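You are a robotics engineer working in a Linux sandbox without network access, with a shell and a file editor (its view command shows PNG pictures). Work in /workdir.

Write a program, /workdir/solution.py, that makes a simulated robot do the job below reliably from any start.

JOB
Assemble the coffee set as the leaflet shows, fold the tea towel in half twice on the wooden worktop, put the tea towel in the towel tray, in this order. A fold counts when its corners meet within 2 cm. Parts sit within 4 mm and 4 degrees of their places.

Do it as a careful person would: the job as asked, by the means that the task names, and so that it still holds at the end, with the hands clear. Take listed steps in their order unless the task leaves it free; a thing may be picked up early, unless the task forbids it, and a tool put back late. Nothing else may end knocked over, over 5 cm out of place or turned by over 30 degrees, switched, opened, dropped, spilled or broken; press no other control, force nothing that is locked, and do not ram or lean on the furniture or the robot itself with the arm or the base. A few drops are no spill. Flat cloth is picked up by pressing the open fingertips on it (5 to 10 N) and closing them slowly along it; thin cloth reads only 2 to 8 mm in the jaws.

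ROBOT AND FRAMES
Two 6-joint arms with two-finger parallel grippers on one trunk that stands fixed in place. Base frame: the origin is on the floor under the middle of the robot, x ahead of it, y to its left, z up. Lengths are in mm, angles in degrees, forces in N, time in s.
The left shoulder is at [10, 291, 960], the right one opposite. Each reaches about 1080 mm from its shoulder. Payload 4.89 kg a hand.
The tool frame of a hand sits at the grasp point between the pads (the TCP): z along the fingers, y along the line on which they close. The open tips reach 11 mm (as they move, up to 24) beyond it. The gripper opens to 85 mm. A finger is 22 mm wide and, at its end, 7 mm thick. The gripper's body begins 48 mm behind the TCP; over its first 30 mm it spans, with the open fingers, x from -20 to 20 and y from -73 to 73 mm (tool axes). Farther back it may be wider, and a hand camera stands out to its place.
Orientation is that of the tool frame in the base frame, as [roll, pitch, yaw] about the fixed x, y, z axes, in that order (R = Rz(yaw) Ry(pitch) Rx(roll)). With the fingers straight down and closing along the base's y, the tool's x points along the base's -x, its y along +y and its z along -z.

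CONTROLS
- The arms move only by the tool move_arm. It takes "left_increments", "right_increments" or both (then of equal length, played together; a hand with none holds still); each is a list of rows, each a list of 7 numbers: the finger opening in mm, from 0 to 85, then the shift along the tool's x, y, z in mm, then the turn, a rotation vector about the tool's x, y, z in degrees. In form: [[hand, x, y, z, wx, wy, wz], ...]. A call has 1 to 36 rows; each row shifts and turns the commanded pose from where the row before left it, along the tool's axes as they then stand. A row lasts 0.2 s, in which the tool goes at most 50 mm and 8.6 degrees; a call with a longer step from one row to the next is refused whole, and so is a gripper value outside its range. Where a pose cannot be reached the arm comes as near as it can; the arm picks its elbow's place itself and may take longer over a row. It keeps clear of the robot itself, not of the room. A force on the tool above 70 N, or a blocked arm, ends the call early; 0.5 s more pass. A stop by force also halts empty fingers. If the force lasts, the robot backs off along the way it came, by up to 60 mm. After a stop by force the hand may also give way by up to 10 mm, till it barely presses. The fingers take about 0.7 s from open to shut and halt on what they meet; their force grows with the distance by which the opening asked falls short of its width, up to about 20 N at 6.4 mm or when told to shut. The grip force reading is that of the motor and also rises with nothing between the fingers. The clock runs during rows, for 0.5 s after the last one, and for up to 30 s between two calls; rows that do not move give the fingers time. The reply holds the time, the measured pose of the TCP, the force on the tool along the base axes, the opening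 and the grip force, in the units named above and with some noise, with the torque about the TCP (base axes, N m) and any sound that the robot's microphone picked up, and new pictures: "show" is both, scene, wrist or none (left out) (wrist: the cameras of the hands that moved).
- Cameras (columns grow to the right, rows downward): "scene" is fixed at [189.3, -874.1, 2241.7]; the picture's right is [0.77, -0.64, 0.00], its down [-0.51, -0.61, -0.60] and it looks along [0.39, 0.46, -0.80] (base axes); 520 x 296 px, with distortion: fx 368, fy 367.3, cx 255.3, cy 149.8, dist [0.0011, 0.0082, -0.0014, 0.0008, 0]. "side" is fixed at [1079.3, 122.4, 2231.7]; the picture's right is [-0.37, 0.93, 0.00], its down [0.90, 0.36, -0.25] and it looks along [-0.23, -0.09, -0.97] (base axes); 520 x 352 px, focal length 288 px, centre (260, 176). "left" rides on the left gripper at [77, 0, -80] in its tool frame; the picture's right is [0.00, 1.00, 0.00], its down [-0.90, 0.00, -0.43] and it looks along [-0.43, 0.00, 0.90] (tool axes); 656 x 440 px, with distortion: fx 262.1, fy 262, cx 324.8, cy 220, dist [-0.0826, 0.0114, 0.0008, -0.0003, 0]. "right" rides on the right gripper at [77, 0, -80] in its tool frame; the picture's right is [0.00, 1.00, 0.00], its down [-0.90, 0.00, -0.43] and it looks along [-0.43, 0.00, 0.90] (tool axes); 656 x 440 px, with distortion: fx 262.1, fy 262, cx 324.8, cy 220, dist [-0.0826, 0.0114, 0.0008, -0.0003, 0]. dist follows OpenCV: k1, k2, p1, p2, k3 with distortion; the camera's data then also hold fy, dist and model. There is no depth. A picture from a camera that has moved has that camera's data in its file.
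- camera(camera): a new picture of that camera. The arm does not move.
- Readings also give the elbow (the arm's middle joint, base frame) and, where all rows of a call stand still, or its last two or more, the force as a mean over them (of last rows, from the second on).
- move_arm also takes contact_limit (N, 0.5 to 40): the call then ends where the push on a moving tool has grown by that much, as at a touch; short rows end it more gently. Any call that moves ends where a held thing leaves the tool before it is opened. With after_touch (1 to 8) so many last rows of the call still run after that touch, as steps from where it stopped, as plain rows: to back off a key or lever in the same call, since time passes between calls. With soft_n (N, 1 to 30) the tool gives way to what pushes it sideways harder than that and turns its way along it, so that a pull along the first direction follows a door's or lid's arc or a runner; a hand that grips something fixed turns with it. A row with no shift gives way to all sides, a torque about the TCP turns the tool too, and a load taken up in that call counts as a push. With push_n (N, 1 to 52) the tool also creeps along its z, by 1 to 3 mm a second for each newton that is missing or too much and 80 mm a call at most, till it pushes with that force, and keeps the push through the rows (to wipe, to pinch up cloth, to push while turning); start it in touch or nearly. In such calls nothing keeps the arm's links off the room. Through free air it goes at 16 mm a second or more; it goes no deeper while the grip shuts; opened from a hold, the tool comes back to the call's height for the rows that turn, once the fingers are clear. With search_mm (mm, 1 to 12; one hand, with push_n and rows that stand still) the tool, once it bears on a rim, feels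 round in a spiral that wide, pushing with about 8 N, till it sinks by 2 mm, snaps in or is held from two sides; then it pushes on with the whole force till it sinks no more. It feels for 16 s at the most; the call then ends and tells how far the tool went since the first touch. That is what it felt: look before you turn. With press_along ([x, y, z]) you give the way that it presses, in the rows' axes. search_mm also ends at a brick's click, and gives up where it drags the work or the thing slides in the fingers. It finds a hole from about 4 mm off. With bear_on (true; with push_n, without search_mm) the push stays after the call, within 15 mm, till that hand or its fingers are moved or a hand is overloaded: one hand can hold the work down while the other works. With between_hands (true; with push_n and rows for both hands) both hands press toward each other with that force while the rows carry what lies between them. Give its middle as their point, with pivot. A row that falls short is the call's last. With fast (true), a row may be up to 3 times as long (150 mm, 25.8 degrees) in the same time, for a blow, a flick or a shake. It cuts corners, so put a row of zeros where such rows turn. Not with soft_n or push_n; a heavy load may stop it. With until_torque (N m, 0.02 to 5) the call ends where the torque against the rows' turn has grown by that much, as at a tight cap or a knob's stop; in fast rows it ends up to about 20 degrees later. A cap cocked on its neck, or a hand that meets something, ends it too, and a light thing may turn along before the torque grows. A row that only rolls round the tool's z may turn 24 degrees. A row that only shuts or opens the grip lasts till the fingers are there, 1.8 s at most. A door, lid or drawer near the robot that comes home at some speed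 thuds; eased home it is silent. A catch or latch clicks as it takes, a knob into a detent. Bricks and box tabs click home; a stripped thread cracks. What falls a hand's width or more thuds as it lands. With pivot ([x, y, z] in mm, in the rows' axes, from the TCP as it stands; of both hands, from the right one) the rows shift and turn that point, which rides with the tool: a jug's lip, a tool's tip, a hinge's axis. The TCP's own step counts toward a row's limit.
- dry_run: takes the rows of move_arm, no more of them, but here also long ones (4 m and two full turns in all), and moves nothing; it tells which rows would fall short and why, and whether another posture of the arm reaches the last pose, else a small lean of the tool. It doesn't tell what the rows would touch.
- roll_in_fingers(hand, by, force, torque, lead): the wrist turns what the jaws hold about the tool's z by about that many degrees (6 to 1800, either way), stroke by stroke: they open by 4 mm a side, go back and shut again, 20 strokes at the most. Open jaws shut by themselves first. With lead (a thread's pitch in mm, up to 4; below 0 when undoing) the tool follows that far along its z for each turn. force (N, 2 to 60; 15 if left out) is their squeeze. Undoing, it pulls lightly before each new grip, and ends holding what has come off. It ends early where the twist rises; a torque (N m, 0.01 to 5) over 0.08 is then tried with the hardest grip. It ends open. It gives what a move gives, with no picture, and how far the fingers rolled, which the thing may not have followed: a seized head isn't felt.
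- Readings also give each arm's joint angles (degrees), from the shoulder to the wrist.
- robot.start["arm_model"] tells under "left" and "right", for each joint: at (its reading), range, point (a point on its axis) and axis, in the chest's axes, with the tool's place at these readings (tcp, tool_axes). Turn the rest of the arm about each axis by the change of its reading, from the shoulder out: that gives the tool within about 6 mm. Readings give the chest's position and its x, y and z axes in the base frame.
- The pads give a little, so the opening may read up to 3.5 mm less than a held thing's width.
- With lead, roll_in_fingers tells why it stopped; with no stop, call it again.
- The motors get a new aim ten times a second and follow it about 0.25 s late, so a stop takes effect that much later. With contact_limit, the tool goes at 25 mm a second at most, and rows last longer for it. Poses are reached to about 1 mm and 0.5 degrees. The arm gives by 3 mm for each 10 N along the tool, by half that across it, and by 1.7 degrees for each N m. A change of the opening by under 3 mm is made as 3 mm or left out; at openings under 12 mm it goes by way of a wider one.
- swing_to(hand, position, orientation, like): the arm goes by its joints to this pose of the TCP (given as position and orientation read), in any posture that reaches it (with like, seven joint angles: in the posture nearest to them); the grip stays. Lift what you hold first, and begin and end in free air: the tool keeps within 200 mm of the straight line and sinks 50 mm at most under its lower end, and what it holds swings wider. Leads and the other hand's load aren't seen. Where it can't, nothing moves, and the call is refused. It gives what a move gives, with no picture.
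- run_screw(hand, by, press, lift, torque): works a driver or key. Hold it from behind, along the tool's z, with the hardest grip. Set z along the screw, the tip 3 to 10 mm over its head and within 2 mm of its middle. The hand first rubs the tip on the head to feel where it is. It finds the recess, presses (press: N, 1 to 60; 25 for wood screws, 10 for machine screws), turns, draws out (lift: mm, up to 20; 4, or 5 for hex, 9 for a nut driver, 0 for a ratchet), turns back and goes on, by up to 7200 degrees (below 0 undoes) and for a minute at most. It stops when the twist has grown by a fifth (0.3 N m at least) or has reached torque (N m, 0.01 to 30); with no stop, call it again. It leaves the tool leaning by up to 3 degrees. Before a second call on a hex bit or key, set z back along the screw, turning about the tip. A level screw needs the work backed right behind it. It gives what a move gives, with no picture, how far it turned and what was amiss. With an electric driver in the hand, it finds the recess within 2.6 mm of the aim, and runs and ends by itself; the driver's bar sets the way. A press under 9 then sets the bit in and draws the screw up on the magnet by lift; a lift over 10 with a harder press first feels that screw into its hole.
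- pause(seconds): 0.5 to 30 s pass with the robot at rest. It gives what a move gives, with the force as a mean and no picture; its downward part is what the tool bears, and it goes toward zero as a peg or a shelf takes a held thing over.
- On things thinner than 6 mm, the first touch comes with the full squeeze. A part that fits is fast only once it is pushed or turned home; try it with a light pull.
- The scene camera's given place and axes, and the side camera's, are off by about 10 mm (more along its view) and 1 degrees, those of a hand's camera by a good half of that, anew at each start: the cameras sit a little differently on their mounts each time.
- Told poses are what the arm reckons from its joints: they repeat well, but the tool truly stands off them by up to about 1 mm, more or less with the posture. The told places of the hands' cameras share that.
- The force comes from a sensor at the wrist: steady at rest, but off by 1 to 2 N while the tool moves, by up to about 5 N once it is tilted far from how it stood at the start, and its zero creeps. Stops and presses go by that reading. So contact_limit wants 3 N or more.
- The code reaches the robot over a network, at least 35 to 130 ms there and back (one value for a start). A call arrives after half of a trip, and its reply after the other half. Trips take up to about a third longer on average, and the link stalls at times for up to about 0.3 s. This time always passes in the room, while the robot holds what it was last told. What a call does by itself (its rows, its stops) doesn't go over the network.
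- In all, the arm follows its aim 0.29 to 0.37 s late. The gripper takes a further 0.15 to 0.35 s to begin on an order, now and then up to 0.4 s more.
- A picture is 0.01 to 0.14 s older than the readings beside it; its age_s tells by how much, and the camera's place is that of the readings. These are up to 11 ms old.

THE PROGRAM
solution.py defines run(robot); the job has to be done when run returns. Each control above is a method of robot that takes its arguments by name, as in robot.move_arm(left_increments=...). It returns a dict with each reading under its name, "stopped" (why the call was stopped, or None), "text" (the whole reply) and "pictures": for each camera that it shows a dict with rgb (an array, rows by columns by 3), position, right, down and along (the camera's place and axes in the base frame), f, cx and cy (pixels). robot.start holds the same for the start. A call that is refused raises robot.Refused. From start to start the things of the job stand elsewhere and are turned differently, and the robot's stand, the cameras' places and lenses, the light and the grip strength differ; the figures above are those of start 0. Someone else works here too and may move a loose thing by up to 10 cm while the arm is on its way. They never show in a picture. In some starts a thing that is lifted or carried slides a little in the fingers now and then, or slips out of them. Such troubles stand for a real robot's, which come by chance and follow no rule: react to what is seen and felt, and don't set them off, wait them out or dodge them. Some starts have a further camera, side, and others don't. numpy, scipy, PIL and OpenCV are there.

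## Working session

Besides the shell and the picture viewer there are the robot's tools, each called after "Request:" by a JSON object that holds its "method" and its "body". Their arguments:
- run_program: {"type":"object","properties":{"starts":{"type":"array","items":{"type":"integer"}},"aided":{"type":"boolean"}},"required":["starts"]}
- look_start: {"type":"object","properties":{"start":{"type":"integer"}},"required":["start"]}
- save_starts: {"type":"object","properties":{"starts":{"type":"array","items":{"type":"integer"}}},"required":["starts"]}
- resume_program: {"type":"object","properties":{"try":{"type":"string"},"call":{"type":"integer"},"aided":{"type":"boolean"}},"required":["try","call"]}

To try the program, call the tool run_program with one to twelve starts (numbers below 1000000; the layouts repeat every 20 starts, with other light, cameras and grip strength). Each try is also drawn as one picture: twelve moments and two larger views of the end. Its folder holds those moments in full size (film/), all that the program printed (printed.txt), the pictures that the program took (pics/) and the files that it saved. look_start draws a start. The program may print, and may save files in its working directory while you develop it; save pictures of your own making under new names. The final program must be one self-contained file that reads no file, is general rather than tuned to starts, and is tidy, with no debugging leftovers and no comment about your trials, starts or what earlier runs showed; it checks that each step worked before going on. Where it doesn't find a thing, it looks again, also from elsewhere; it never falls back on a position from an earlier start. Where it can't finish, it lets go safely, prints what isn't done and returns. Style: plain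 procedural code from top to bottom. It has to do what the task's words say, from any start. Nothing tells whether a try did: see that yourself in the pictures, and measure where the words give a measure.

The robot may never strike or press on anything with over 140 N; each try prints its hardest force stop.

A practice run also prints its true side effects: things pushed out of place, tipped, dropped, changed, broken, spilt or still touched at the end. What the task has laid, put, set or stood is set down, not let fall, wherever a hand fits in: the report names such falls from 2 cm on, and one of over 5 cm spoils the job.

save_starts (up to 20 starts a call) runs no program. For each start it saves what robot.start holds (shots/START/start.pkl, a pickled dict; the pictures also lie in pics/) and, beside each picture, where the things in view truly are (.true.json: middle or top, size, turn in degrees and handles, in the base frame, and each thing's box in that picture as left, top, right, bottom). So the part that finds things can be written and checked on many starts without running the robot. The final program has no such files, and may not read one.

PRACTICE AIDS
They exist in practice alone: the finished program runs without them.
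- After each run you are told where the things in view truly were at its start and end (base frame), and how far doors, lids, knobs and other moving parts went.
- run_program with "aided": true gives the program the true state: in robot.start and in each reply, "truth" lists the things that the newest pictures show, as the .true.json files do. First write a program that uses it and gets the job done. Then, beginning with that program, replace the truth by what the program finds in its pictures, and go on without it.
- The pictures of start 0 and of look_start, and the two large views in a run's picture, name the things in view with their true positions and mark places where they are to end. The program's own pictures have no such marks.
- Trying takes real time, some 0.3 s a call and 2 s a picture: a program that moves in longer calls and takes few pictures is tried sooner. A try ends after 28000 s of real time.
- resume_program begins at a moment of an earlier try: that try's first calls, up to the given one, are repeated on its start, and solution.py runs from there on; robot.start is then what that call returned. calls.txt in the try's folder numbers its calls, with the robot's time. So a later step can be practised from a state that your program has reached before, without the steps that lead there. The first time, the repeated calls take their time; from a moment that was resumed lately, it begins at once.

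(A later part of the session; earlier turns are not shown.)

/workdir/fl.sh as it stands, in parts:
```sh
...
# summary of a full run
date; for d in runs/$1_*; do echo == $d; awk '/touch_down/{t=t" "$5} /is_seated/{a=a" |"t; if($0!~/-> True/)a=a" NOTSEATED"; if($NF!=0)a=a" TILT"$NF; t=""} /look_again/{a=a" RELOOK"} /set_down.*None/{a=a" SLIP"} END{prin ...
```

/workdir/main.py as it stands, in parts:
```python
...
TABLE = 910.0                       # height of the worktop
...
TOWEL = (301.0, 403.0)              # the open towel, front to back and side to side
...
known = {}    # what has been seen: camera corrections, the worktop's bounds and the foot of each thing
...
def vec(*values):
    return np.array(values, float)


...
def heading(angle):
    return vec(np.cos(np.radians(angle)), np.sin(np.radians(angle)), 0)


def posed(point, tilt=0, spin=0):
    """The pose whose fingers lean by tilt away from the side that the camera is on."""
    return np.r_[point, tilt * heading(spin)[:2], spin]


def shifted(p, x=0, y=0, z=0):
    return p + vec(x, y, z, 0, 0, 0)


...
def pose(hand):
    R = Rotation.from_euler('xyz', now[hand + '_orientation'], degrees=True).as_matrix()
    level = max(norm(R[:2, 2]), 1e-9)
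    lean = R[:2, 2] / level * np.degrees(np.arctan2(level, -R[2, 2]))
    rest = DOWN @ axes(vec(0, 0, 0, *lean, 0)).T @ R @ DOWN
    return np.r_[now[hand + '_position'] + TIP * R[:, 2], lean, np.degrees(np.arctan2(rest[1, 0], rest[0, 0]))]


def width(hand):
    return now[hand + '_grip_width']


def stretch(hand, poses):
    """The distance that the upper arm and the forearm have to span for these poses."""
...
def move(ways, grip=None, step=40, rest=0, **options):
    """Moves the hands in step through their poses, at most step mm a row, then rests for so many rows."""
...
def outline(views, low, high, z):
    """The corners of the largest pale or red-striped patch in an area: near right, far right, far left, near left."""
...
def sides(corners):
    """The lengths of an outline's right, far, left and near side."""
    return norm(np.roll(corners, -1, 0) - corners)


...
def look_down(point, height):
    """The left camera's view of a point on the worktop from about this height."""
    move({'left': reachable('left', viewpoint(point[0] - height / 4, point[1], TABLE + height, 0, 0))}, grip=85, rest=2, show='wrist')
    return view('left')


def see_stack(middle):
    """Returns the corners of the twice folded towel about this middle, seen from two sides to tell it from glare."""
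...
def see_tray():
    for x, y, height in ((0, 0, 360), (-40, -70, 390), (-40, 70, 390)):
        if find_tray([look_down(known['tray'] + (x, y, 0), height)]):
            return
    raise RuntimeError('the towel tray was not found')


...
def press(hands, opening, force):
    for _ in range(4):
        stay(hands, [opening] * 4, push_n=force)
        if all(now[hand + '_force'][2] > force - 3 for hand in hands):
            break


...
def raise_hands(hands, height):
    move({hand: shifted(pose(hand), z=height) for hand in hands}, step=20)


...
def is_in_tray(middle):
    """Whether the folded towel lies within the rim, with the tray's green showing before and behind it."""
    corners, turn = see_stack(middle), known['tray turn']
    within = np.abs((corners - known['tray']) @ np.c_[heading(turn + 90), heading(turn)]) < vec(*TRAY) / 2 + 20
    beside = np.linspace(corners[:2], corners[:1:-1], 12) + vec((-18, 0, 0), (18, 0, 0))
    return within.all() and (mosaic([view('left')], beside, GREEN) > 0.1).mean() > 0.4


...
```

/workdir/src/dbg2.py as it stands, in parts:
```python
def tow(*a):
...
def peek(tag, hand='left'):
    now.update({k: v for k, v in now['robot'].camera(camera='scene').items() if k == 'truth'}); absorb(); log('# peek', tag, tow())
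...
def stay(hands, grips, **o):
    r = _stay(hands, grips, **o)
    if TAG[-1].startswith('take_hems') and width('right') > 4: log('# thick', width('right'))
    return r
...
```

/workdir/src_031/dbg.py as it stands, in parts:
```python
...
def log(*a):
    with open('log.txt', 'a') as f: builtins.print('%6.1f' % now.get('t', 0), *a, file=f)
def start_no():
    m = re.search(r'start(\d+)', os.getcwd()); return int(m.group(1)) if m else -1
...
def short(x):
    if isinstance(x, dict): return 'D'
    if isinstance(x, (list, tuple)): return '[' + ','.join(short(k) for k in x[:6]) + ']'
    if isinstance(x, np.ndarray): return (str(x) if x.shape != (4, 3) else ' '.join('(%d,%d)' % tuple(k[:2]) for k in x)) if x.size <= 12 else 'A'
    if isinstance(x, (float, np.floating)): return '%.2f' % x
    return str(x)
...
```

```bash
cd /workdir; sed -n '/take_hems/,$p' runs/055_start602/log.txt | cut -c1-330; cat > tmp/var.py <<'E'

def assemble(): pass
V = start_no()//20 % 3
GRIP_AT, LEAN = [(100, 30), (60, 30), (100, 5)][V]
_push = push_stack
def push_stack(corners, x): return _push(corners, known['edge'] - 29)
def lay_in_tray(corners):
    middle, turn = known['tray'], known['tray turn']
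    edge = known['edge']
    y = corners[0, 1] + GRIP_AT
    hem = vec(edge - 2, y, TABLE + 3, 88, 0, -90)
    move({'left': [vec(edge - 70, y + 200, TABLE + 150, 30, 0, -20), shifted(hem, -70, 60, 90), shifted(hem, -45)]}, grip=60)
    move({'left': hem}, step=10, contact_limit=6)
    for _ in range(4):
        stay(['left'], [26, 0])
        log('# clamp', width('left'))
        if width('left') < 7: break
    peek('clamped')
    up = [vec(edge + x, y, TABLE + z, lean, 0, -90) for x, z, lean in ((-3, 25, 75), (10, 80, 50), (45, 140, LEAN), (80, 185, LEAN))]
    lies = middle + (GRIP_AT - 100) * heading(turn + 90)
    down = [np.r_[lies + x * heading(turn) + (0, 0, z), lean * heading(turn)[:2], turn - 90] for x, z, lean in ((75, 185, LEAN), (20, 105, LEAN), (-35, 55, 30), (-72, 24, 30))]
    log('# stretch', [int(stretch('left', p)) for p in down])
    move({'left': up}, step=14, show='both'); log('# hang', width('left'), tow())
    move({'left': down[:2]}, step=14, show='both'); log('# half', width('left'), tow())
    move({'left': down[2:]}, step=14, show='both'); log('# down', width('left'), tow())
    stay(['left'], [22])
    move({'left': [shifted(pose('left'), -20, 0, 18), shifted(pose('left'), -30, 0, 110)]}, step=10)
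    return middle
def put_towel_away(middle):
    see_tray()
    is_in_tray(lay_in_tray(see_stack(middle)))
E
./mk.sh src/dbg.py src/dbg2.py tmp/var.py
```

```text
  84.2   play take_hems  True None ('right', '[573.7 226.6 912.4  88.    0.5  90.3]', 'to', '[573.  226.5 913.   88.    0.   90. ]', 'F', [0.4, -0.2, 1.8], 'w', 50.2)
  86.7 # take_hems -> True cpu 0.0 2.3
  92.9 # pinch [left] 24 -> True cpu 0.0 [2.7]
  97.4   play fold_sideways  False stopped in row 4 (left hand): the held thing left the tool; the commanded pose is now the measured one ('left', '[ 694.3   93.9 1070.5    0.2   -0.1  -18. ]', 'to', '[ 694.    46.9 1105.4    0.     0.    -0.9]', 'F', [-0.2, -0.5, 0.1], 'w', 0.8) ('right', '[ 575.2   89.3 1073.6   83.9   -0.2   
  97.4 # PRINT Not done: fold the tea towel, put the tea towel in the tray (row 1 steps farther than a row can; nothing moved).
 104.6   play  True None ('left', '[695.3  93.3 913.9   0.2  -0.2 -18.1]', 'to', '[694.3  93.9 914.    0.2  -0.1 -18. ]', 'F', [0.2, -0.5, 0.8], 'w', 0.8)
 113.0   play  False stopped in row 32 (right hand): the force on the tool changed by as much as was asked; the commanded pose now lies on the row's line, as far along as the tool got ('right', '[573.6  88.  924.4  84.   -0.4  17.8]', 'to', '[575.2  89.4 914.   84.   -0.4  17.8]', 'F', [0.4, -0.4, 2.1], 'w', 2.3)
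 120.9 # over
990 main.py
```

Request:
{"method": "run_program", "body": {"starts": [660,666,680,686,700,706], "aided": true}}

```text
start 660: the program ran to its end; ended at 197 s after 61 calls; force stops 0; side effects: none; picture: runs/056_start660/film.png
truly, at the start (base frame, mm): serving board middle [790.0, -372.0, 916.0], turned -84.0 degrees; tasting glass middle [705.0, -215.0, 945.0], turned 51.0 degrees; filter saucer middle [912.0, -424.0, 919.0], turned -157.0 degrees; filter chamber middle [664.0, -522.0, 936.0], turned 176.0 degrees; filter press middle [765.0, -549.0, 930.0], turned -149.0 degrees; filter lid middle [666.0, -414.0, 923.0], turned 2.0 degrees; milk pot middle [814.0, -162.0, 932.0], turned -63.0 degrees; tea towel middle [883.0, 91.0, 911.0], its own corners [[720.0, -110.0, 911.0], [1021.0, -120.0, 911.0], [1039.0, 283.0, 911.0], [738.0, 292.0, 911.0]], 100% lying open; wooden worktop top [890.0, -9.0, 910.0], turned -90.0 degrees; towel tray top [823.0, 460.0, 914.0], turned -91.0 degrees
truly, at the end (base frame, mm): serving board middle [790.0, -372.0, 916.0], turned -84.0 degrees; tasting glass middle [705.0, -215.0, 945.0], turned 51.0 degrees; filter saucer middle [912.0, -424.0, 919.0], turned -157.0 degrees; filter chamber middle [664.0, -522.0, 936.0], turned 176.0 degrees; filter press middle [765.0, -549.0, 930.0], turned -149.0 degrees; filter lid middle [666.0, -414.0, 923.0], turned 2.0 degrees; milk pot middle [814.0, -162.0, 932.0], turned -63.0 degrees; tea towel middle [784.0, 463.0, 928.0], its own corners [[693.0, 479.0, 919.0], [704.0, 464.0, 916.0], [707.0, 456.0, 915.0], [724.0, 443.0, 915.0]], 18% lying open; wooden worktop top [890.0, -9.0, 910.0], turned -90.0 degrees; towel tray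 top [823.0, 460.0, 914.0], turned -91.0 degrees
truly, parts that move: top sink unit drawer slides from 0 (shut) to 475 (open) mm: 0 at the start, 0 to 0 on the way, 0 at the end; second sink unit drawer slides from 0 (shut) to 475 (open) mm: 0 at the start, 0 to 0 on the way, 0 at the end; third sink unit drawer slides from 0 (shut) to 475 (open) mm: 0 at the start, 0 to 0 on the way, 0 at the end; tap lever turns from 0 (shut) to 40 (open) degrees: 0 at the start, 0 to 0 on the way, 0 at the end; tap spout turns from 0 (shut) to 60 (open) degrees: 0 at the start, 0 to 0 on the way, 0 at the end

start 666: the program ran to its end; ended at 190 s after 62 calls; force stops 0; side effects: none; picture: runs/056_start666/film.png
truly, at the start (base frame, mm): serving board middle [795.0, -364.0, 916.0], turned -99.0 degrees; tasting glass middle [906.0, -289.0, 945.0], turned -164.0 degrees; filter saucer middle [816.0, -512.0, 919.0], turned 9.0 degrees; filter chamber middle [808.0, -159.0, 936.0], turned 131.0 degrees; filter press middle [692.0, -501.0, 931.0], turned 27.0 degrees; filter lid middle [898.0, -374.0, 923.0], turned -174.0 degrees; milk pot middle [658.0, -427.0, 932.0], turned -5.0 degrees; tea towel middle [870.0, 101.0, 911.0], its own corners [[712.0, -104.0, 911.0], [1013.0, -107.0, 911.0], [1022.0, 296.0, 911.0], [721.0, 298.0, 911.0]], 100% lying open; wooden worktop top [890.0, -9.0, 910.0], turned -90.0 degrees; towel tray top [762.0, 459.0, 914.0], turned -91.0 degrees
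truly, at the end (base frame, mm): serving board middle [795.0, -364.0, 916.0], turned -99.0 degrees; tasting glass middle [906.0, -289.0, 945.0], turned -164.0 degrees; filter saucer middle [816.0, -512.0, 919.0], turned 9.0 degrees; filter chamber middle [808.0, -159.0, 936.0], turned 131.0 degrees; filter press middle [692.0, -501.0, 931.0], turned 27.0 degrees; filter lid middle [898.0, -374.0, 923.0], turned -174.0 degrees; milk pot middle [658.0, -427.0, 932.0], turned -5.0 degrees; tea towel middle [729.0, 463.0, 929.0], its own corners [[641.0, 474.0, 915.0], [659.0, 468.0, 919.0], [652.0, 459.0, 916.0], [656.0, 433.0, 915.0]], 18% lying open; wooden worktop top [890.0, -9.0, 910.0], turned -90.0 degrees; towel tray top [762.0, 459.0, 914.0], turned -91.0 degrees; towel tray middle [762.0, 459.0, 925.0], turned -91.0 degrees
truly, parts that move: top sink unit drawer slides from 0 (shut) to 475 (open) mm: 0 at the start, 0 to 0 on the way, 0 at the end; second sink unit drawer slides from 0 (shut) to 475 (open) mm: 0 at the start, 0 to 0 on the way, 0 at the end; third sink unit drawer slides from 0 (shut) to 475 (open) mm: 0 at the start, 0 to 0 on the way, 0 at the end; tap spout turns from 0 (shut) to 60 (open) degrees: 0 at the start, 0 to 0 on the way, 0 at the end

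start 680: the program ran to its end; ended at 202 s after 61 calls; force stops 0; side effects: none; picture: runs/056_start680/film.png
truly, at the start (base frame, mm): serving board middle [790.0, -372.0, 916.0], turned -84.0 degrees; tasting glass middle [705.0, -215.0, 945.0], turned 51.0 degrees; filter saucer middle [912.0, -424.0, 919.0], turned -157.0 degrees; filter chamber middle [664.0, -522.0, 936.0], turned 176.0 degrees; filter press middle [765.0, -549.0, 930.0], turned -149.0 degrees; filter lid middle [666.0, -414.0, 923.0], turned 2.0 degrees; milk pot middle [814.0, -162.0, 932.0], turned -63.0 degrees; tea towel middle [883.0, 91.0, 911.0], its own corners [[720.0, -110.0, 911.0], [1021.0, -120.0, 911.0], [1039.0, 283.0, 911.0], [738.0, 292.0, 911.0]], 100% lying open; wooden worktop top [890.0, -9.0, 910.0], turned -90.0 degrees; towel tray top [823.0, 460.0, 914.0], turned -91.0 degrees
truly, at the end (base frame, mm): serving board middle [790.0, -372.0, 916.0], turned -84.0 degrees; tasting glass middle [705.0, -215.0, 945.0], turned 51.0 degrees; filter saucer middle [912.0, -424.0, 919.0], turned -157.0 degrees; filter chamber middle [664.0, -522.0, 936.0], turned 176.0 degrees; filter press middle [765.0, -549.0, 930.0], turned -149.0 degrees; filter lid middle [666.0, -414.0, 923.0], turned 2.0 degrees; milk pot middle [814.0, -162.0, 932.0], turned -63.0 degrees; tea towel middle [819.0, 430.0, 925.0], its own corners [[740.0, 372.0, 915.0], [740.0, 374.0, 923.0], [740.0, 362.0, 924.0], [744.0, 366.0, 929.0]], 17% lying open; wooden worktop top [890.0, -9.0, 910.0], turned -90.0 degrees; towel tray top [823.0, 460.0, 914.0], turned -91.0 degrees
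truly, parts that move: top sink unit drawer slides from 0 (shut) to 475 (open) mm: 0 at the start, 0 to 0 on the way, 0 at the end; second sink unit drawer slides from 0 (shut) to 475 (open) mm: 0 at the start, 0 to 0 on the way, 0 at the end; third sink unit drawer slides from 0 (shut) to 475 (open) mm: 0 at the start, 0 to 0 on the way, 0 at the end; tap lever turns from 0 (shut) to 40 (open) degrees: 0 at the start, 0 to 0 on the way, 0 at the end; tap spout turns from 0 (shut) to 60 (open) degrees: 0 at the start, 0 to 0 on the way, 0 at the end

start 686: the program ran to its end; ended at 188 s after 61 calls; force stops 0; side effects: none; picture: runs/056_start686/film.png
truly, at the start (base frame, mm): serving board middle [795.0, -364.0, 916.0], turned -99.0 degrees; tasting glass middle [906.0, -289.0, 945.0], turned -164.0 degrees; filter saucer middle [816.0, -512.0, 919.0], turned 9.0 degrees; filter chamber middle [808.0, -159.0, 936.0], turned 131.0 degrees; filter press middle [692.0, -501.0, 931.0], turned 27.0 degrees; filter lid middle [898.0, -374.0, 923.0], turned -174.0 degrees; milk pot middle [658.0, -427.0, 932.0], turned -5.0 degrees; tea towel middle [870.0, 101.0, 911.0], its own corners [[712.0, -104.0, 911.0], [1013.0, -107.0, 911.0], [1022.0, 296.0, 911.0], [721.0, 298.0, 911.0]], 100% lying open; wooden worktop top [890.0, -9.0, 910.0], turned -90.0 degrees; towel tray top [762.0, 459.0, 914.0], turned -91.0 degrees
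truly, at the end (base frame, mm): serving board middle [795.0, -364.0, 916.0], turned -99.0 degrees; tasting glass middle [906.0, -289.0, 945.0], turned -164.0 degrees; filter saucer middle [816.0, -512.0, 919.0], turned 9.0 degrees; filter chamber middle [808.0, -159.0, 936.0], turned 131.0 degrees; filter press middle [692.0, -501.0, 931.0], turned 27.0 degrees; filter lid middle [898.0, -374.0, 923.0], turned -174.0 degrees; milk pot middle [658.0, -427.0, 932.0], turned -5.0 degrees; tea towel middle [757.0, 432.0, 925.0], its own corners [[678.0, 374.0, 915.0], [676.0, 377.0, 923.0], [679.0, 363.0, 917.0], [681.0, 368.0, 926.0]], 17% lying open; wooden worktop top [890.0, -9.0, 910.0], turned -90.0 degrees; towel tray top [762.0, 459.0, 914.0], turned -91.0 degrees; towel tray middle [762.0, 459.0, 925.0], turned -91.0 degrees
truly, parts that move: top sink unit drawer slides from 0 (shut) to 475 (open) mm: 0 at the start, 0 to 0 on the way, 0 at the end; second sink unit drawer slides from 0 (shut) to 475 (open) mm: 0 at the start, 0 to 0 on the way, 0 at the end; third sink unit drawer slides from 0 (shut) to 475 (open) mm: 0 at the start, 0 to 0 on the way, 0 at the end

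start 700: the program ran to its end; ended at 188 s after 62 calls; force stops 0; side effects: none; picture: runs/056_start700/film.png
truly, at the start (base frame, mm): serving board middle [790.0, -372.0, 916.0], turned -84.0 degrees; tasting glass middle [705.0, -215.0, 945.0], turned 51.0 degrees; filter saucer middle [912.0, -424.0, 919.0], turned -157.0 degrees; filter chamber middle [664.0, -522.0, 936.0], turned 176.0 degrees; filter press middle [765.0, -549.0, 930.0], turned -149.0 degrees; filter lid middle [666.0, -414.0, 923.0], turned 2.0 degrees; milk pot middle [814.0, -162.0, 932.0], turned -63.0 degrees; tea towel middle [883.0, 91.0, 911.0], its own corners [[720.0, -110.0, 911.0], [1021.0, -120.0, 911.0], [1039.0, 283.0, 911.0], [738.0, 292.0, 911.0]], 100% lying open; wooden worktop top [890.0, -9.0, 910.0], turned -90.0 degrees; towel tray top [823.0, 460.0, 914.0], turned -91.0 degrees
truly, at the end (base frame, mm): serving board middle [790.0, -372.0, 916.0], turned -84.0 degrees; tasting glass middle [705.0, -215.0, 945.0], turned 51.0 degrees; filter saucer middle [912.0, -424.0, 919.0], turned -157.0 degrees; filter chamber middle [664.0, -522.0, 936.0], turned 176.0 degrees; filter press middle [765.0, -549.0, 930.0], turned -149.0 degrees; filter lid middle [666.0, -414.0, 923.0], turned 2.0 degrees; milk pot middle [814.0, -162.0, 932.0], turned -63.0 degrees; tea towel middle [796.0, 457.0, 927.0], its own corners [[707.0, 417.0, 915.0], [724.0, 420.0, 924.0], [726.0, 418.0, 918.0], [745.0, 420.0, 921.0]], 17% lying open; wooden worktop top [890.0, -9.0, 910.0], turned -90.0 degrees; towel tray top [823.0, 460.0, 914.0], turned -91.0 degrees
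truly, parts that move: top sink unit drawer slides from 0 (shut) to 475 (open) mm: 0 at the start, 0 to 0 on the way, 0 at the end; second sink unit drawer slides from 0 (shut) to 475 (open) mm: 0 at the start, 0 to 0 on the way, 0 at the end; third sink unit drawer slides from 0 (shut) to 475 (open) mm: 0 at the start, 0 to 0 on the way, 0 at the end; tap spout turns from 0 (shut) to 60 (open) degrees: 0 at the start, 0 to 0 on the way, 0 at the end; tap lever turns from 0 (shut) to 40 (open) degrees: 0 at the start, 0 to 0 on the way, 0 at the end

start 706: the program ran to its end; ended at 189 s after 62 calls; force stops 0; side effects: none; picture: runs/056_start706/film.png
truly, at the start (base frame, mm): serving board middle [795.0, -364.0, 916.0], turned -99.0 degrees; tasting glass middle [906.0, -289.0, 945.0], turned -164.0 degrees; filter saucer middle [816.0, -512.0, 919.0], turned 9.0 degrees; filter chamber middle [808.0, -159.0, 936.0], turned 131.0 degrees; filter press middle [692.0, -501.0, 931.0], turned 27.0 degrees; filter lid middle [898.0, -374.0, 923.0], turned -174.0 degrees; milk pot middle [658.0, -427.0, 932.0], turned -5.0 degrees; tea towel middle [870.0, 101.0, 911.0], its own corners [[712.0, -104.0, 911.0], [1013.0, -107.0, 911.0], [1022.0, 296.0, 911.0], [721.0, 298.0, 911.0]], 100% lying open; wooden worktop top [890.0, -9.0, 910.0], turned -90.0 degrees; towel tray top [762.0, 459.0, 914.0], turned -91.0 degrees
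truly, at the end (base frame, mm): serving board middle [795.0, -364.0, 916.0], turned -99.0 degrees; tasting glass middle [906.0, -289.0, 945.0], turned -164.0 degrees; filter saucer middle [816.0, -512.0, 919.0], turned 9.0 degrees; filter chamber middle [808.0, -159.0, 936.0], turned 131.0 degrees; filter press middle [692.0, -501.0, 931.0], turned 27.0 degrees; filter lid middle [898.0, -374.0, 923.0], turned -174.0 degrees; milk pot middle [658.0, -427.0, 932.0], turned -5.0 degrees; tea towel middle [733.0, 455.0, 927.0], its own corners [[650.0, 462.0, 922.0], [658.0, 453.0, 917.0], [653.0, 445.0, 917.0], [671.0, 368.0, 915.0]], 20% lying open; wooden worktop top [890.0, -9.0, 910.0], turned -90.0 degrees; towel tray top [762.0, 459.0, 914.0], turned -91.0 degrees; towel tray middle [762.0, 459.0, 925.0], turned -91.0 degrees
truly, parts that move: top sink unit drawer slides from 0 (shut) to 475 (open) mm: 0 at the start, 0 to 0 on the way, 0 at the end; second sink unit drawer slides from 0 (shut) to 475 (open) mm: 0 at the start, 0 to 0 on the way, 0 at the end; third sink unit drawer slides from 0 (shut) to 475 (open) mm: 0 at the start, 0 to 0 on the way, 0 at the end
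```

```bash
cd /workdir; for d in runs/056_*; do echo == $d; sed -n '/fold_sideways/,$p' $d/log.txt | grep -v -E "see_tray|over$|fold_side" | sed 's/-> ([^T]*TRUE//; s/cpu [0-9.]* //' | cut -c1-200; done; ls runs/056_start660/pics | tail -12
```

```text
== runs/056_start660
 126.7 # see_stack  c0(-10,-109,-14) c1(-3,+2,2) c2(-5,-10,0) c3(-5,-3,7) top 19 MAX 12
 144.8 # see_stack  c0(-11,-109,-18) c1(-7,+2,-4) c2(-9,-10,-6) c3(-10,-3,3) top 18 MAX 13
 153.9   play  True None ('left', '[573.8 -18.6 913.1  87.9  -0.1 -90.4]', 'to', '[573. -18. 913.  88.   0. -90.]', 'F', [-0.9, -0.6, 0.6], 'w', 60.0)
 156.3 # clamp 3.5
 156.3 # peek clamped TRUE c0(-17,-108,-15) c1(-2,+1,0) c2(-4,-10,-3) c3(-5,-4,6) top 18 MAX 11
 156.3 # stretch [682, 597, 526, 480]
 160.2 # hang 3.5 TRUE c0(32,-5,150) c1(-13,-29,163) c2(-17,-31,158) c3(-13,-48,173) top 208 MAX 50
 171.0 # half 3.5 TRUE c0(223,470,69) c1(-18,-30,83) c2(-23,-34,78) c3(-12,-55,82) top 128 MAX 56
 173.6 # down 3.5 TRUE c0(125,483,11) c1(+10,-17,5) c2(+12,-21,6) c3(+27,-35,5) top 47 MAX 44
 193.3 # PRINT Not done: put the tea towel in the tray (the tea towel was not found folded twice).
== runs/056_start666
 122.3 # see_stack  c0(-13,-105,-12) c1(-3,+4,1) c2(-3,-6,-2) c3(+0,-4,5) top 23 MAX 10
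 141.0 # see_stack  c0(-16,-105,-18) c1(-5,+4,-6) c2(-5,-6,-9) c3(-4,-5,0) top 24 MAX 10
 149.9   play  True None ('left', '[572.7 -10.2 913.3  87.9  -0.  -89.9]', 'to', '[572.  -11.2 913.   88.    0.  -90. ]', 'F', [1.3, -3.1, -2.0], 'w', 60.1)
 151.8 # clamp 3.6
 151.8 # peek clamped TRUE c0(-17,-103,-18) c1(-5,+3,-6) c2(-5,-8,-9) c3(-5,-5,1) top 24 MAX 11
 151.8 # stretch [628, 541, 469, 422]
 155.6 # hang 3.6 TRUE c0(26,9,144) c1(-10,-21,158) c2(-13,-18,132) c3(-12,-35,157) top 207 MAX 37
 165.6 # half 3.6 TRUE c0(161,474,58) c1(-19,-25,77) c2(-25,-19,53) c3(-15,-52,71) top 126 MAX 54
 168.1 # down 3.6 TRUE c0(73,475,5) c1(+16,-6,8) c2(+12,-15,6) c3(+16,-40,5) top 51 MAX 43
 187.1 # PRINT Not done: put the tea towel in the tray (the tea towel was not found folded twice).
== runs/056_start680
 131.5 # see_stack  c0(-8,-106,-5) c1(-3,+4,7) c2(-7,-6,6) c3(-2,-4,12) top 21 MAX 11
 149.7 # see_stack  c0(-10,-107,-12) c1(-7,+4,-2) c2(-9,-6,-4) c3(-7,-4,4) top 20 MAX 11
 158.7   play  True None ('left', '[571.9 -54.  913.3  88.   -0.  -89.9]', 'to', '[572.  -53.5 913.   88.    0.  -90. ]', 'F', [-0.4, -0.5, 0.0], 'w', 60.3)
 160.8 # clamp 3.6
 160.8 # peek clamped TRUE c0(-12,-104,-10) c1(-6,+2,0) c2(-8,-8,-3) c3(-5,-6,7) top 20 MAX 11
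 160.8 # stretch [691, 606, 535, 489]
 164.8 # hang 3.6 TRUE c0(54,-99,183) c1(+8,+0,192) c2(+3,-11,194) c3(+16,-11,195) top 204 MAX 19
 175.6 # half 3.6 TRUE c0(245,381,102) c1(+9,-2,111) c2(+1,-8,111) c3(+15,-14,112) top 125 MAX 21
 178.2 # down 3.6 TRUE c0(166,373,24) c1(+7,+2,32) c2(+3,-9,34) c3(+11,-6,37) top 43 MAX 13
 198.1 # PRINT Not done: put the tea towel in the tray (the tea towel was not found folded twice).
== runs/056_start686
 118.8 # see_stack  c0(-6,-112,-4) c1(-4,+5,7) c2(-6,-7,7) c3(-4,-1,12) top 18 MAX 12
 136.6 # see_stack  c0(-8,-113,-12) c1(-8,+5,-3) c2(-9,-7,-3) c3(-10,-1,5) top 18 MAX 12
 145.5   play  True None ('left', '[572.1 -60.7 912.9  88.1   0.2 -90. ]', 'to', '[571.  -60.6 913.   88.    0.  -90. ]', 'F', [0.7, 0.4, -2.4], 'w', 60.5)
 147.7 # clamp 3.6
 147.7 # peek clamped TRUE c0(-10,-110,-11) c1(-7,+3,-1) c2(-8,-10,-3) c3(-7,-4,7) top 18 MAX 13
 147.7 # stretch [637, 550, 478, 431]
 151.6 # hang 3.6 TRUE c0(55,-105,182) c1(+6,+0,193) c2(+2,-10,191) c3(+16,-8,201) top 206 MAX 18
 161.9 # half 3.6 TRUE c0(192,375,101) c1(+6,-1,112) c2(+1,-11,110) c3(+16,-10,120) top 126 MAX 19
 164.5 # down 3.6 TRUE c0(106,375,22) c1(+5,+1,31) c2(+4,-13,32) c3(+11,-7,39) top 45 MAX 14
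 183.8 # PRINT Not done: put the tea towel in the tray (the tea towel was not found folded twice).
== runs/056_start700
 120.1 # see_stack  c0(-11,-111,-5) c1(-1,+4,7) c2(-6,+4,8) c3(+5,-2,11) top 28 MAX 13
 138.4 # see_stack  c0(-13,-111,-12) c1(-6,+4,-1) c2(-10,+3,-2) c3(+0,-3,6) top 27 MAX 12
 147.2   play  True None ('left', '[572.4 -12.9 913.1  87.9  -0.3 -90.6]', 'to', '[573.  -13.4 913.   88.    0.  -90. ]', 'F', [-3.0, -0.6, 0.1], 'w', 60.4)
 149.4 # clamp 3.6
 149.4 # peek clamped TRUE c0(-15,-110,-11) c1(-4,+3,1) c2(-9,+2,1) c3(+1,-3,7) top 27 MAX 11
 149.4 # stretch [805, 719, 527, 481]
 153.3 # hang 3.6 TRUE c0(34,1,154) c1(-17,-30,168) c2(-8,-31,161) c3(-10,-46,163) top 208 MAX 47
 163.6 # half 3.6 TRUE c0(208,461,75) c1(-7,-29,90) c2(-1,-36,82) c3(+6,-58,80) top 129 MAX 58
 166.0 # down 3.6 TRUE c0(132,417,5) c1(+17,+3,14) c2(+19,+2,9) c3(+38,+4,11) top 43 MAX 38
 184.3 # PRINT Not done: put the tea towel in the tray (the tea towel was not found folded twice).
== runs/056_start706
 119.4 # see_stack  c0(-11,-106,-10) c1(-1,+4,4) c2(-6,-6,0) c3(-4,-3,8) top 20 MAX 11
 138.1 # see_stack  c0(-12,-106,-15) c1(-4,+4,-1) c2(-8,-6,-6) c3(-8,-3,2) top 20 MAX 11
 147.1   play  True None ('left', '[573.5 -12.4 913.2  87.8  -0.2 -90.1]', 'to', '[573.  -12.2 913.   88.    0.  -90. ]', 'F', [-2.1, -0.9, -0.3], 'w', 60.0)
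 149.5 # clamp 3.6
 149.5 # peek clamped TRUE c0(-16,-105,-12) c1(-1,+3,1) c2(-6,-7,-4) c3(-4,-4,6) top 20 MAX 11
 149.5 # stretch [753, 664, 469, 422]
 153.5 # hang 3.6 TRUE c0(37,17,156) c1(-15,-27,164) c2(-18,-23,164) c3(-15,-41,163) top 210 MAX 44
 163.6 # half 3.6 TRUE c0(166,470,68) c1(-23,-25,86) c2(-28,-22,85) c3(-11,-47,70) top 130 MAX 48
 166.2 # down 3.6 TRUE c0(77,465,12) c1(+7,-10,6) c2(+1,-18,7) c3(+17,-94,5) top 45 MAX 96
 185.5 # PRINT Not done: put the tea towel in the tray (the tea towel was not found folded twice).
073_left.json
073_left.png
075_left.json
075_left.png
076_left.json
076_left.png
077_left.json
077_left.png
078_left.json
078_left.png
079_left.json
079_left.png
```

```bash
cd /workdir; ls runs/056_start680/pics | grep png | tail -16; python3 - <<'E'
from PIL import Image
import glob
rows=[]
for s in (680,660):
    f=sorted(glob.glob(f'runs/056_start{s}/pics/*.png'))
    left=[x for x in f if 'left' in x]
    rows.append(left[-9:-5])
W,H=492,330
im=Image.new('RGB',(W*4,H*2))
for j,r in enumerate(rows):
    for i,x in enumerate(r): im.paste(Image.open(x).resize((W,H)),(i*W,j*H))
im.save('tmp/m.png')
E
```

```text
058_left.png
059_left.png
061_left.png
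066_scene.png
067_left.png
067_scene.png
069_left.png
069_scene.png
070_left.png
070_scene.png
073_left.png
075_left.png
076_left.png
077_left.png
078_left.png
079_left.png
```

View /workdir/tmp/m.png

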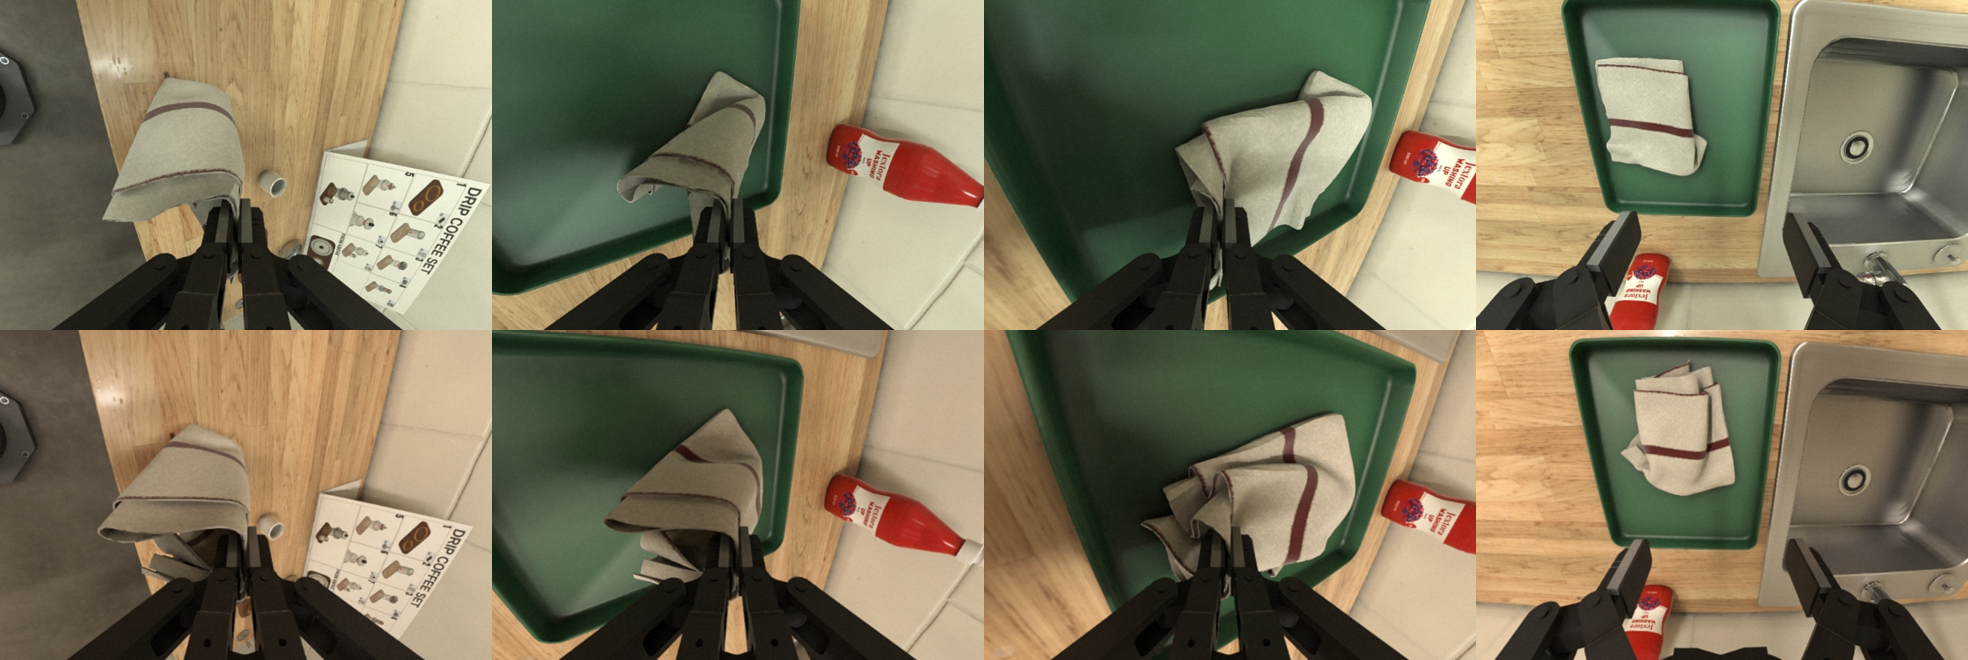

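```bash
cd /workdir; cat > tmp/var.py <<'E'

def assemble(): pass
V = start_no()//20 % 3
TURN, GRIP_AT = [(-90, 13), (-90, 0), (90, 0)][V]
LEAN = 30
def see_stack(middle):
    for aside, height in ((55, 290), (95, 340), (70, 270)):
        views = [look_down(middle + (0, y, 0), height) for y in (aside, -aside)]
        corners = outline(views, middle - 190, middle + 190, TABLE + 8)
        log('# see_stack ->', short(corners), tow())
        if np.abs(np.sort(sides(corners)) - np.repeat(TOWEL, 2) / 2 + 5).max() < 35:
            return corners
        middle = corners.mean(0)
    raise RuntimeError('the tea towel was not found folded twice')
def slide_stack(middle, goal, turn=0):
    p = posed((*middle[:2], TABLE + 8), 0, -turn / 2)
    move({'left': [shifted(p, z=70), p]}, grip=70, step=25)
    press(['left'], 70, 5)
    p = shifted(pose('left'), *(goal - middle)[:2])
    move({'left': [p, p + (0, 0, 0, 0, 0, turn)]}, step=6, push_n=5)
    raise_hands(['left'], 80)
    return goal
def push_stack(corners, x):
    m = corners.mean(0)
    return slide_stack(m, vec(known['edge'] + 135, m[1] + 30, TABLE), TURN)
def lay_in_tray(corners):
    middle, turn = known['tray'], known['tray turn']
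    edge = known['edge']
    m = corners.mean(0)
    slide_stack(m, m + (edge - 29 - corners[[0, 3], 0].mean(), 0, 0))
    y = corners[[0, 3], 1].mean() + GRIP_AT
    hem = vec(edge - 2, y, TABLE + 3, 88, 0, -90)
    move({'left': [vec(edge - 70, y + 200, TABLE + 150, 30, 0, -20), shifted(hem, -70, 60, 90), shifted(hem, -45)]}, grip=60)
    move({'left': hem}, step=10, contact_limit=6)
    for _ in range(4):
        stay(['left'], [26, 0])
        log('# clamp', width('left'))
        if width('left') < 7: break
    peek('clamped')
    up = [vec(edge + x, y, TABLE + z, lean, 0, -90) for x, z, lean in ((-3, 25, 75), (10, 80, 50), (45, 150, LEAN), (90, 235, LEAN))]
    lies = middle + GRIP_AT * heading(turn + 90)
    down = [np.r_[lies + x * heading(turn) + (0, 0, z), lean * heading(turn)[:2], turn - 90] for x, z, lean in ((105, 235, LEAN), (25, 125, LEAN), (-50, 55, 30), (-90, 24, 30))]
    log('# stretch', [int(stretch('left', p)) for p in down])
    move({'left': up}, step=14, show='wrist'); log('# hang', width('left'), tow())
    move({'left': down[:2]}, step=14, show='wrist'); log('# half', width('left'), tow())
    move({'left': down[2:]}, step=14, show='wrist'); log('# down', width('left'), tow())
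    stay(['left'], [22])
    move({'left': [shifted(pose('left'), -15, 0, 22), shifted(pose('left'), -25, 0, 110)]}, step=10)
    return middle
def put_towel_away(middle):
    see_tray()
    look_down(lay_in_tray(see_stack(middle)), 280); log('# end', tow())
E
./mk.sh src/dbg.py src/dbg2.py tmp/var.py
```

```text
990 main.py
```

Request:
{"method": "run_program", "body": {"starts": [720,726,740,746,760,766], "aided": true}}

```text
start 720: the program ran to its end; ended at 190 s after 60 calls; force stops 0; side effects: none; picture: runs/057_start720/film.png
truly, at the start (base frame, mm): serving board middle [790.0, -372.0, 916.0], turned -84.0 degrees; tasting glass middle [705.0, -215.0, 945.0], turned 51.0 degrees; filter saucer middle [912.0, -424.0, 919.0], turned -157.0 degrees; filter chamber middle [664.0, -522.0, 936.0], turned 176.0 degrees; filter press middle [765.0, -549.0, 930.0], turned -149.0 degrees; filter lid middle [666.0, -414.0, 923.0], turned 2.0 degrees; milk pot middle [814.0, -162.0, 932.0], turned -63.0 degrees; tea towel middle [883.0, 91.0, 911.0], its own corners [[720.0, -110.0, 911.0], [1021.0, -120.0, 911.0], [1039.0, 283.0, 911.0], [738.0, 292.0, 911.0]], 100% lying open; wooden worktop top [890.0, -9.0, 910.0], turned -90.0 degrees; towel tray top [823.0, 460.0, 914.0], turned -91.0 degrees
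truly, at the end (base frame, mm): serving board middle [790.0, -372.0, 916.0], turned -84.0 degrees; tasting glass middle [705.0, -215.0, 945.0], turned 51.0 degrees; filter saucer middle [912.0, -424.0, 919.0], turned -157.0 degrees; filter chamber middle [664.0, -522.0, 936.0], turned 176.0 degrees; filter press middle [765.0, -549.0, 930.0], turned -149.0 degrees; filter lid middle [666.0, -414.0, 923.0], turned 2.0 degrees; milk pot middle [814.0, -162.0, 932.0], turned -63.0 degrees; tea towel middle [818.0, 464.0, 918.0], its own corners [[712.0, 526.0, 915.0], [718.0, 529.0, 925.0], [714.0, 532.0, 927.0], [725.0, 530.0, 931.0]], 27% lying open; wooden worktop top [890.0, -9.0, 910.0], turned -90.0 degrees; towel tray top [823.0, 460.0, 914.0], turned -91.0 degrees
truly, parts that move: top sink unit drawer slides from 0 (shut) to 475 (open) mm: 0 at the start, 0 to 0 on the way, 0 at the end; second sink unit drawer slides from 0 (shut) to 475 (open) mm: 0 at the start, 0 to 0 on the way, 0 at the end; third sink unit drawer slides from 0 (shut) to 475 (open) mm: 0 at the start, 0 to 0 on the way, 0 at the end

start 726: the program ran to its end; ended at 197 s after 61 calls; force stops 0; side effects: none; picture: runs/057_start726/film.png
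truly, at the start (base frame, mm): serving board middle [795.0, -364.0, 916.0], turned -99.0 degrees; tasting glass middle [906.0, -289.0, 945.0], turned -164.0 degrees; filter saucer middle [816.0, -512.0, 919.0], turned 9.0 degrees; filter chamber middle [808.0, -159.0, 936.0], turned 131.0 degrees; filter press middle [692.0, -501.0, 931.0], turned 27.0 degrees; filter lid middle [898.0, -374.0, 923.0], turned -174.0 degrees; milk pot middle [658.0, -427.0, 932.0], turned -5.0 degrees; tea towel middle [870.0, 101.0, 911.0], its own corners [[712.0, -104.0, 911.0], [1013.0, -107.0, 911.0], [1022.0, 296.0, 911.0], [721.0, 298.0, 911.0]], 100% lying open; wooden worktop top [890.0, -9.0, 910.0], turned -90.0 degrees; towel tray top [762.0, 459.0, 914.0], turned -91.0 degrees
truly, at the end (base frame, mm): serving board middle [795.0, -364.0, 916.0], turned -99.0 degrees; tasting glass middle [906.0, -289.0, 945.0], turned -164.0 degrees; filter saucer middle [816.0, -512.0, 919.0], turned 9.0 degrees; filter chamber middle [808.0, -159.0, 936.0], turned 131.0 degrees; filter press middle [692.0, -501.0, 931.0], turned 27.0 degrees; filter lid middle [898.0, -374.0, 923.0], turned -174.0 degrees; milk pot middle [658.0, -427.0, 932.0], turned -5.0 degrees; tea towel middle [744.0, 458.0, 918.0], its own corners [[640.0, 520.0, 915.0], [646.0, 522.0, 925.0], [641.0, 529.0, 925.0], [652.0, 528.0, 932.0]], 27% lying open; wooden worktop top [890.0, -9.0, 910.0], turned -90.0 degrees; towel tray top [762.0, 459.0, 914.0], turned -91.0 degrees; towel tray middle [762.0, 459.0, 925.0], turned -91.0 degrees
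truly, parts that move: top sink unit drawer slides from 0 (shut) to 475 (open) mm: 0 at the start, 0 to 0 on the way, 0 at the end; second sink unit drawer slides from 0 (shut) to 475 (open) mm: 0 at the start, 0 to 0 on the way, 0 at the end; third sink unit drawer slides from 0 (shut) to 475 (open) mm: 0 at the start, 0 to 0 on the way, 0 at the end

start 740: the program ran to its end; ended at 198 s after 63 calls; force stops 0; side effects: none; picture: runs/057_start740/film.png
truly, at the start (base frame, mm): serving board middle [790.0, -372.0, 916.0], turned -84.0 degrees; tasting glass middle [705.0, -215.0, 945.0], turned 51.0 degrees; filter saucer middle [912.0, -424.0, 919.0], turned -157.0 degrees; filter chamber middle [664.0, -522.0, 936.0], turned 176.0 degrees; filter press middle [765.0, -549.0, 930.0], turned -149.0 degrees; filter lid middle [666.0, -414.0, 923.0], turned 2.0 degrees; milk pot middle [814.0, -162.0, 932.0], turned -63.0 degrees; tea towel middle [883.0, 91.0, 911.0], its own corners [[720.0, -110.0, 911.0], [1021.0, -120.0, 911.0], [1039.0, 283.0, 911.0], [738.0, 292.0, 911.0]], 100% lying open; wooden worktop top [890.0, -9.0, 910.0], turned -90.0 degrees; towel tray top [823.0, 460.0, 914.0], turned -91.0 degrees
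truly, at the end (base frame, mm): serving board middle [790.0, -372.0, 916.0], turned -84.0 degrees; tasting glass middle [705.0, -215.0, 945.0], turned 51.0 degrees; filter saucer middle [912.0, -424.0, 919.0], turned -157.0 degrees; filter chamber middle [664.0, -522.0, 936.0], turned 176.0 degrees; filter press middle [765.0, -549.0, 930.0], turned -149.0 degrees; filter lid middle [666.0, -414.0, 923.0], turned 2.0 degrees; milk pot middle [814.0, -162.0, 932.0], turned -63.0 degrees; tea towel middle [803.0, 459.0, 918.0], its own corners [[700.0, 521.0, 915.0], [705.0, 524.0, 925.0], [703.0, 532.0, 923.0], [711.0, 529.0, 929.0]], 27% lying open; wooden worktop top [890.0, -9.0, 910.0], turned -90.0 degrees; towel tray top [823.0, 460.0, 914.0], turned -91.0 degrees
truly, parts that move: top sink unit drawer slides from 0 (shut) to 475 (open) mm: 0 at the start, 0 to 0 on the way, 0 at the end; second sink unit drawer slides from 0 (shut) to 475 (open) mm: 0 at the start, 0 to 0 on the way, 0 at the end; third sink unit drawer slides from 0 (shut) to 475 (open) mm: 0 at the start, 0 to 0 on the way, 0 at the end

start 746: the program ran to its end; ended at 197 s after 60 calls; force stops 0; side effects: none; picture: runs/057_start746/film.png
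truly, at the start (base frame, mm): serving board middle [795.0, -364.0, 916.0], turned -99.0 degrees; tasting glass middle [906.0, -289.0, 945.0], turned -164.0 degrees; filter saucer middle [816.0, -512.0, 919.0], turned 9.0 degrees; filter chamber middle [808.0, -159.0, 936.0], turned 131.0 degrees; filter press middle [692.0, -501.0, 931.0], turned 27.0 degrees; filter lid middle [898.0, -374.0, 923.0], turned -174.0 degrees; milk pot middle [658.0, -427.0, 932.0], turned -5.0 degrees; tea towel middle [870.0, 101.0, 911.0], its own corners [[712.0, -104.0, 911.0], [1013.0, -107.0, 911.0], [1022.0, 296.0, 911.0], [721.0, 298.0, 911.0]], 100% lying open; wooden worktop top [890.0, -9.0, 910.0], turned -90.0 degrees; towel tray top [762.0, 459.0, 914.0], turned -91.0 degrees
truly, at the end (base frame, mm): serving board middle [795.0, -364.0, 916.0], turned -99.0 degrees; tasting glass middle [906.0, -289.0, 945.0], turned -164.0 degrees; filter saucer middle [816.0, -512.0, 919.0], turned 9.0 degrees; filter chamber middle [808.0, -159.0, 936.0], turned 131.0 degrees; filter press middle [692.0, -501.0, 931.0], turned 27.0 degrees; filter lid middle [898.0, -374.0, 923.0], turned -174.0 degrees; milk pot middle [658.0, -427.0, 932.0], turned -5.0 degrees; tea towel middle [758.0, 460.0, 918.0], its own corners [[653.0, 527.0, 915.0], [661.0, 530.0, 926.0], [658.0, 528.0, 931.0], [670.0, 531.0, 930.0]], 27% lying open; wooden worktop top [890.0, -9.0, 910.0], turned -90.0 degrees; towel tray top [762.0, 459.0, 914.0], turned -91.0 degrees; towel tray middle [762.0, 459.0, 925.0], turned -91.0 degrees
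truly, parts that move: top sink unit drawer slides from 0 (shut) to 475 (open) mm: 0 at the start, 0 to 0 on the way, 0 at the end; second sink unit drawer slides from 0 (shut) to 475 (open) mm: 0 at the start, 0 to 0 on the way, 0 at the end; third sink unit drawer slides from 0 (shut) to 475 (open) mm: 0 at the start, 0 to 0 on the way, 0 at the end

start 760: the program ran to its end; ended at 207 s after 62 calls; force stops 0; side effects: none; picture: runs/057_start760/film.png
truly, at the start (base frame, mm): serving board middle [790.0, -372.0, 916.0], turned -84.0 degrees; tasting glass middle [705.0, -215.0, 945.0], turned 51.0 degrees; filter saucer middle [912.0, -424.0, 919.0], turned -157.0 degrees; filter chamber middle [664.0, -522.0, 936.0], turned 176.0 degrees; filter press middle [765.0, -549.0, 930.0], turned -149.0 degrees; filter lid middle [666.0, -414.0, 923.0], turned 2.0 degrees; milk pot middle [814.0, -162.0, 932.0], turned -63.0 degrees; tea towel middle [883.0, 91.0, 911.0], its own corners [[720.0, -110.0, 911.0], [1021.0, -120.0, 911.0], [1039.0, 283.0, 911.0], [738.0, 292.0, 911.0]], 100% lying open; wooden worktop top [890.0, -9.0, 910.0], turned -90.0 degrees; towel tray top [823.0, 460.0, 914.0], turned -91.0 degrees
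truly, at the end (base frame, mm): serving board middle [790.0, -372.0, 916.0], turned -84.0 degrees; tasting glass middle [705.0, -215.0, 945.0], turned 51.0 degrees; filter saucer middle [912.0, -424.0, 919.0], turned -157.0 degrees; filter chamber middle [664.0, -522.0, 936.0], turned 176.0 degrees; filter press middle [765.0, -549.0, 930.0], turned -149.0 degrees; filter lid middle [666.0, -414.0, 923.0], turned 2.0 degrees; milk pot middle [814.0, -162.0, 932.0], turned -63.0 degrees; tea towel middle [793.0, 471.0, 925.0], its own corners [[861.0, 406.0, 915.0], [875.0, 404.0, 921.0], [894.0, 395.0, 915.0], [888.0, 396.0, 925.0]], 26% lying open; wooden worktop top [890.0, -9.0, 910.0], turned -90.0 degrees; towel tray top [823.0, 460.0, 914.0], turned -91.0 degrees
truly, parts that move: top sink unit drawer slides from 0 (shut) to 475 (open) mm: 0 at the start, 0 to 0 on the way, 0 at the end; second sink unit drawer slides from 0 (shut) to 475 (open) mm: 0 at the start, 0 to 0 on the way, 0 at the end; third sink unit drawer slides from 0 (shut) to 475 (open) mm: 0 at the start, 0 to 0 on the way, 0 at the end

start 766: the program ran to its end; ended at 188 s after 60 calls; force stops 0; side effects: none; picture: runs/057_start766/film.png
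truly, at the start (base frame, mm): serving board middle [795.0, -364.0, 916.0], turned -99.0 degrees; tasting glass middle [906.0, -289.0, 945.0], turned -164.0 degrees; filter saucer middle [816.0, -512.0, 919.0], turned 9.0 degrees; filter chamber middle [808.0, -159.0, 936.0], turned 131.0 degrees; filter press middle [692.0, -501.0, 931.0], turned 27.0 degrees; filter lid middle [898.0, -374.0, 923.0], turned -174.0 degrees; milk pot middle [658.0, -427.0, 932.0], turned -5.0 degrees; tea towel middle [870.0, 101.0, 911.0], its own corners [[712.0, -104.0, 911.0], [1013.0, -107.0, 911.0], [1022.0, 296.0, 911.0], [721.0, 298.0, 911.0]], 100% lying open; wooden worktop top [890.0, -9.0, 910.0], turned -90.0 degrees; towel tray top [762.0, 459.0, 914.0], turned -91.0 degrees
truly, at the end (base frame, mm): serving board middle [795.0, -364.0, 916.0], turned -99.0 degrees; tasting glass middle [906.0, -289.0, 945.0], turned -164.0 degrees; filter saucer middle [816.0, -512.0, 919.0], turned 9.0 degrees; filter chamber middle [808.0, -159.0, 936.0], turned 131.0 degrees; filter press middle [692.0, -501.0, 931.0], turned 27.0 degrees; filter lid middle [898.0, -374.0, 923.0], turned -174.0 degrees; milk pot middle [658.0, -427.0, 932.0], turned -5.0 degrees; tea towel middle [750.0, 469.0, 922.0], its own corners [[816.0, 400.0, 915.0], [839.0, 399.0, 924.0], [838.0, 406.0, 919.0], [847.0, 397.0, 935.0]], 27% lying open; wooden worktop top [890.0, -9.0, 910.0], turned -90.0 degrees; towel tray top [762.0, 459.0, 914.0], turned -91.0 degrees; towel tray middle [762.0, 459.0, 925.0], turned -91.0 degrees
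truly, parts that move: top sink unit drawer slides from 0 (shut) to 475 (open) mm: 0 at the start, 0 to 0 on the way, 0 at the end; second sink unit drawer slides from 0 (shut) to 475 (open) mm: 0 at the start, 0 to 0 on the way, 0 at the end; third sink unit drawer slides from 0 (shut) to 475 (open) mm: 0 at the start, 0 to 0 on the way, 0 at the end
```

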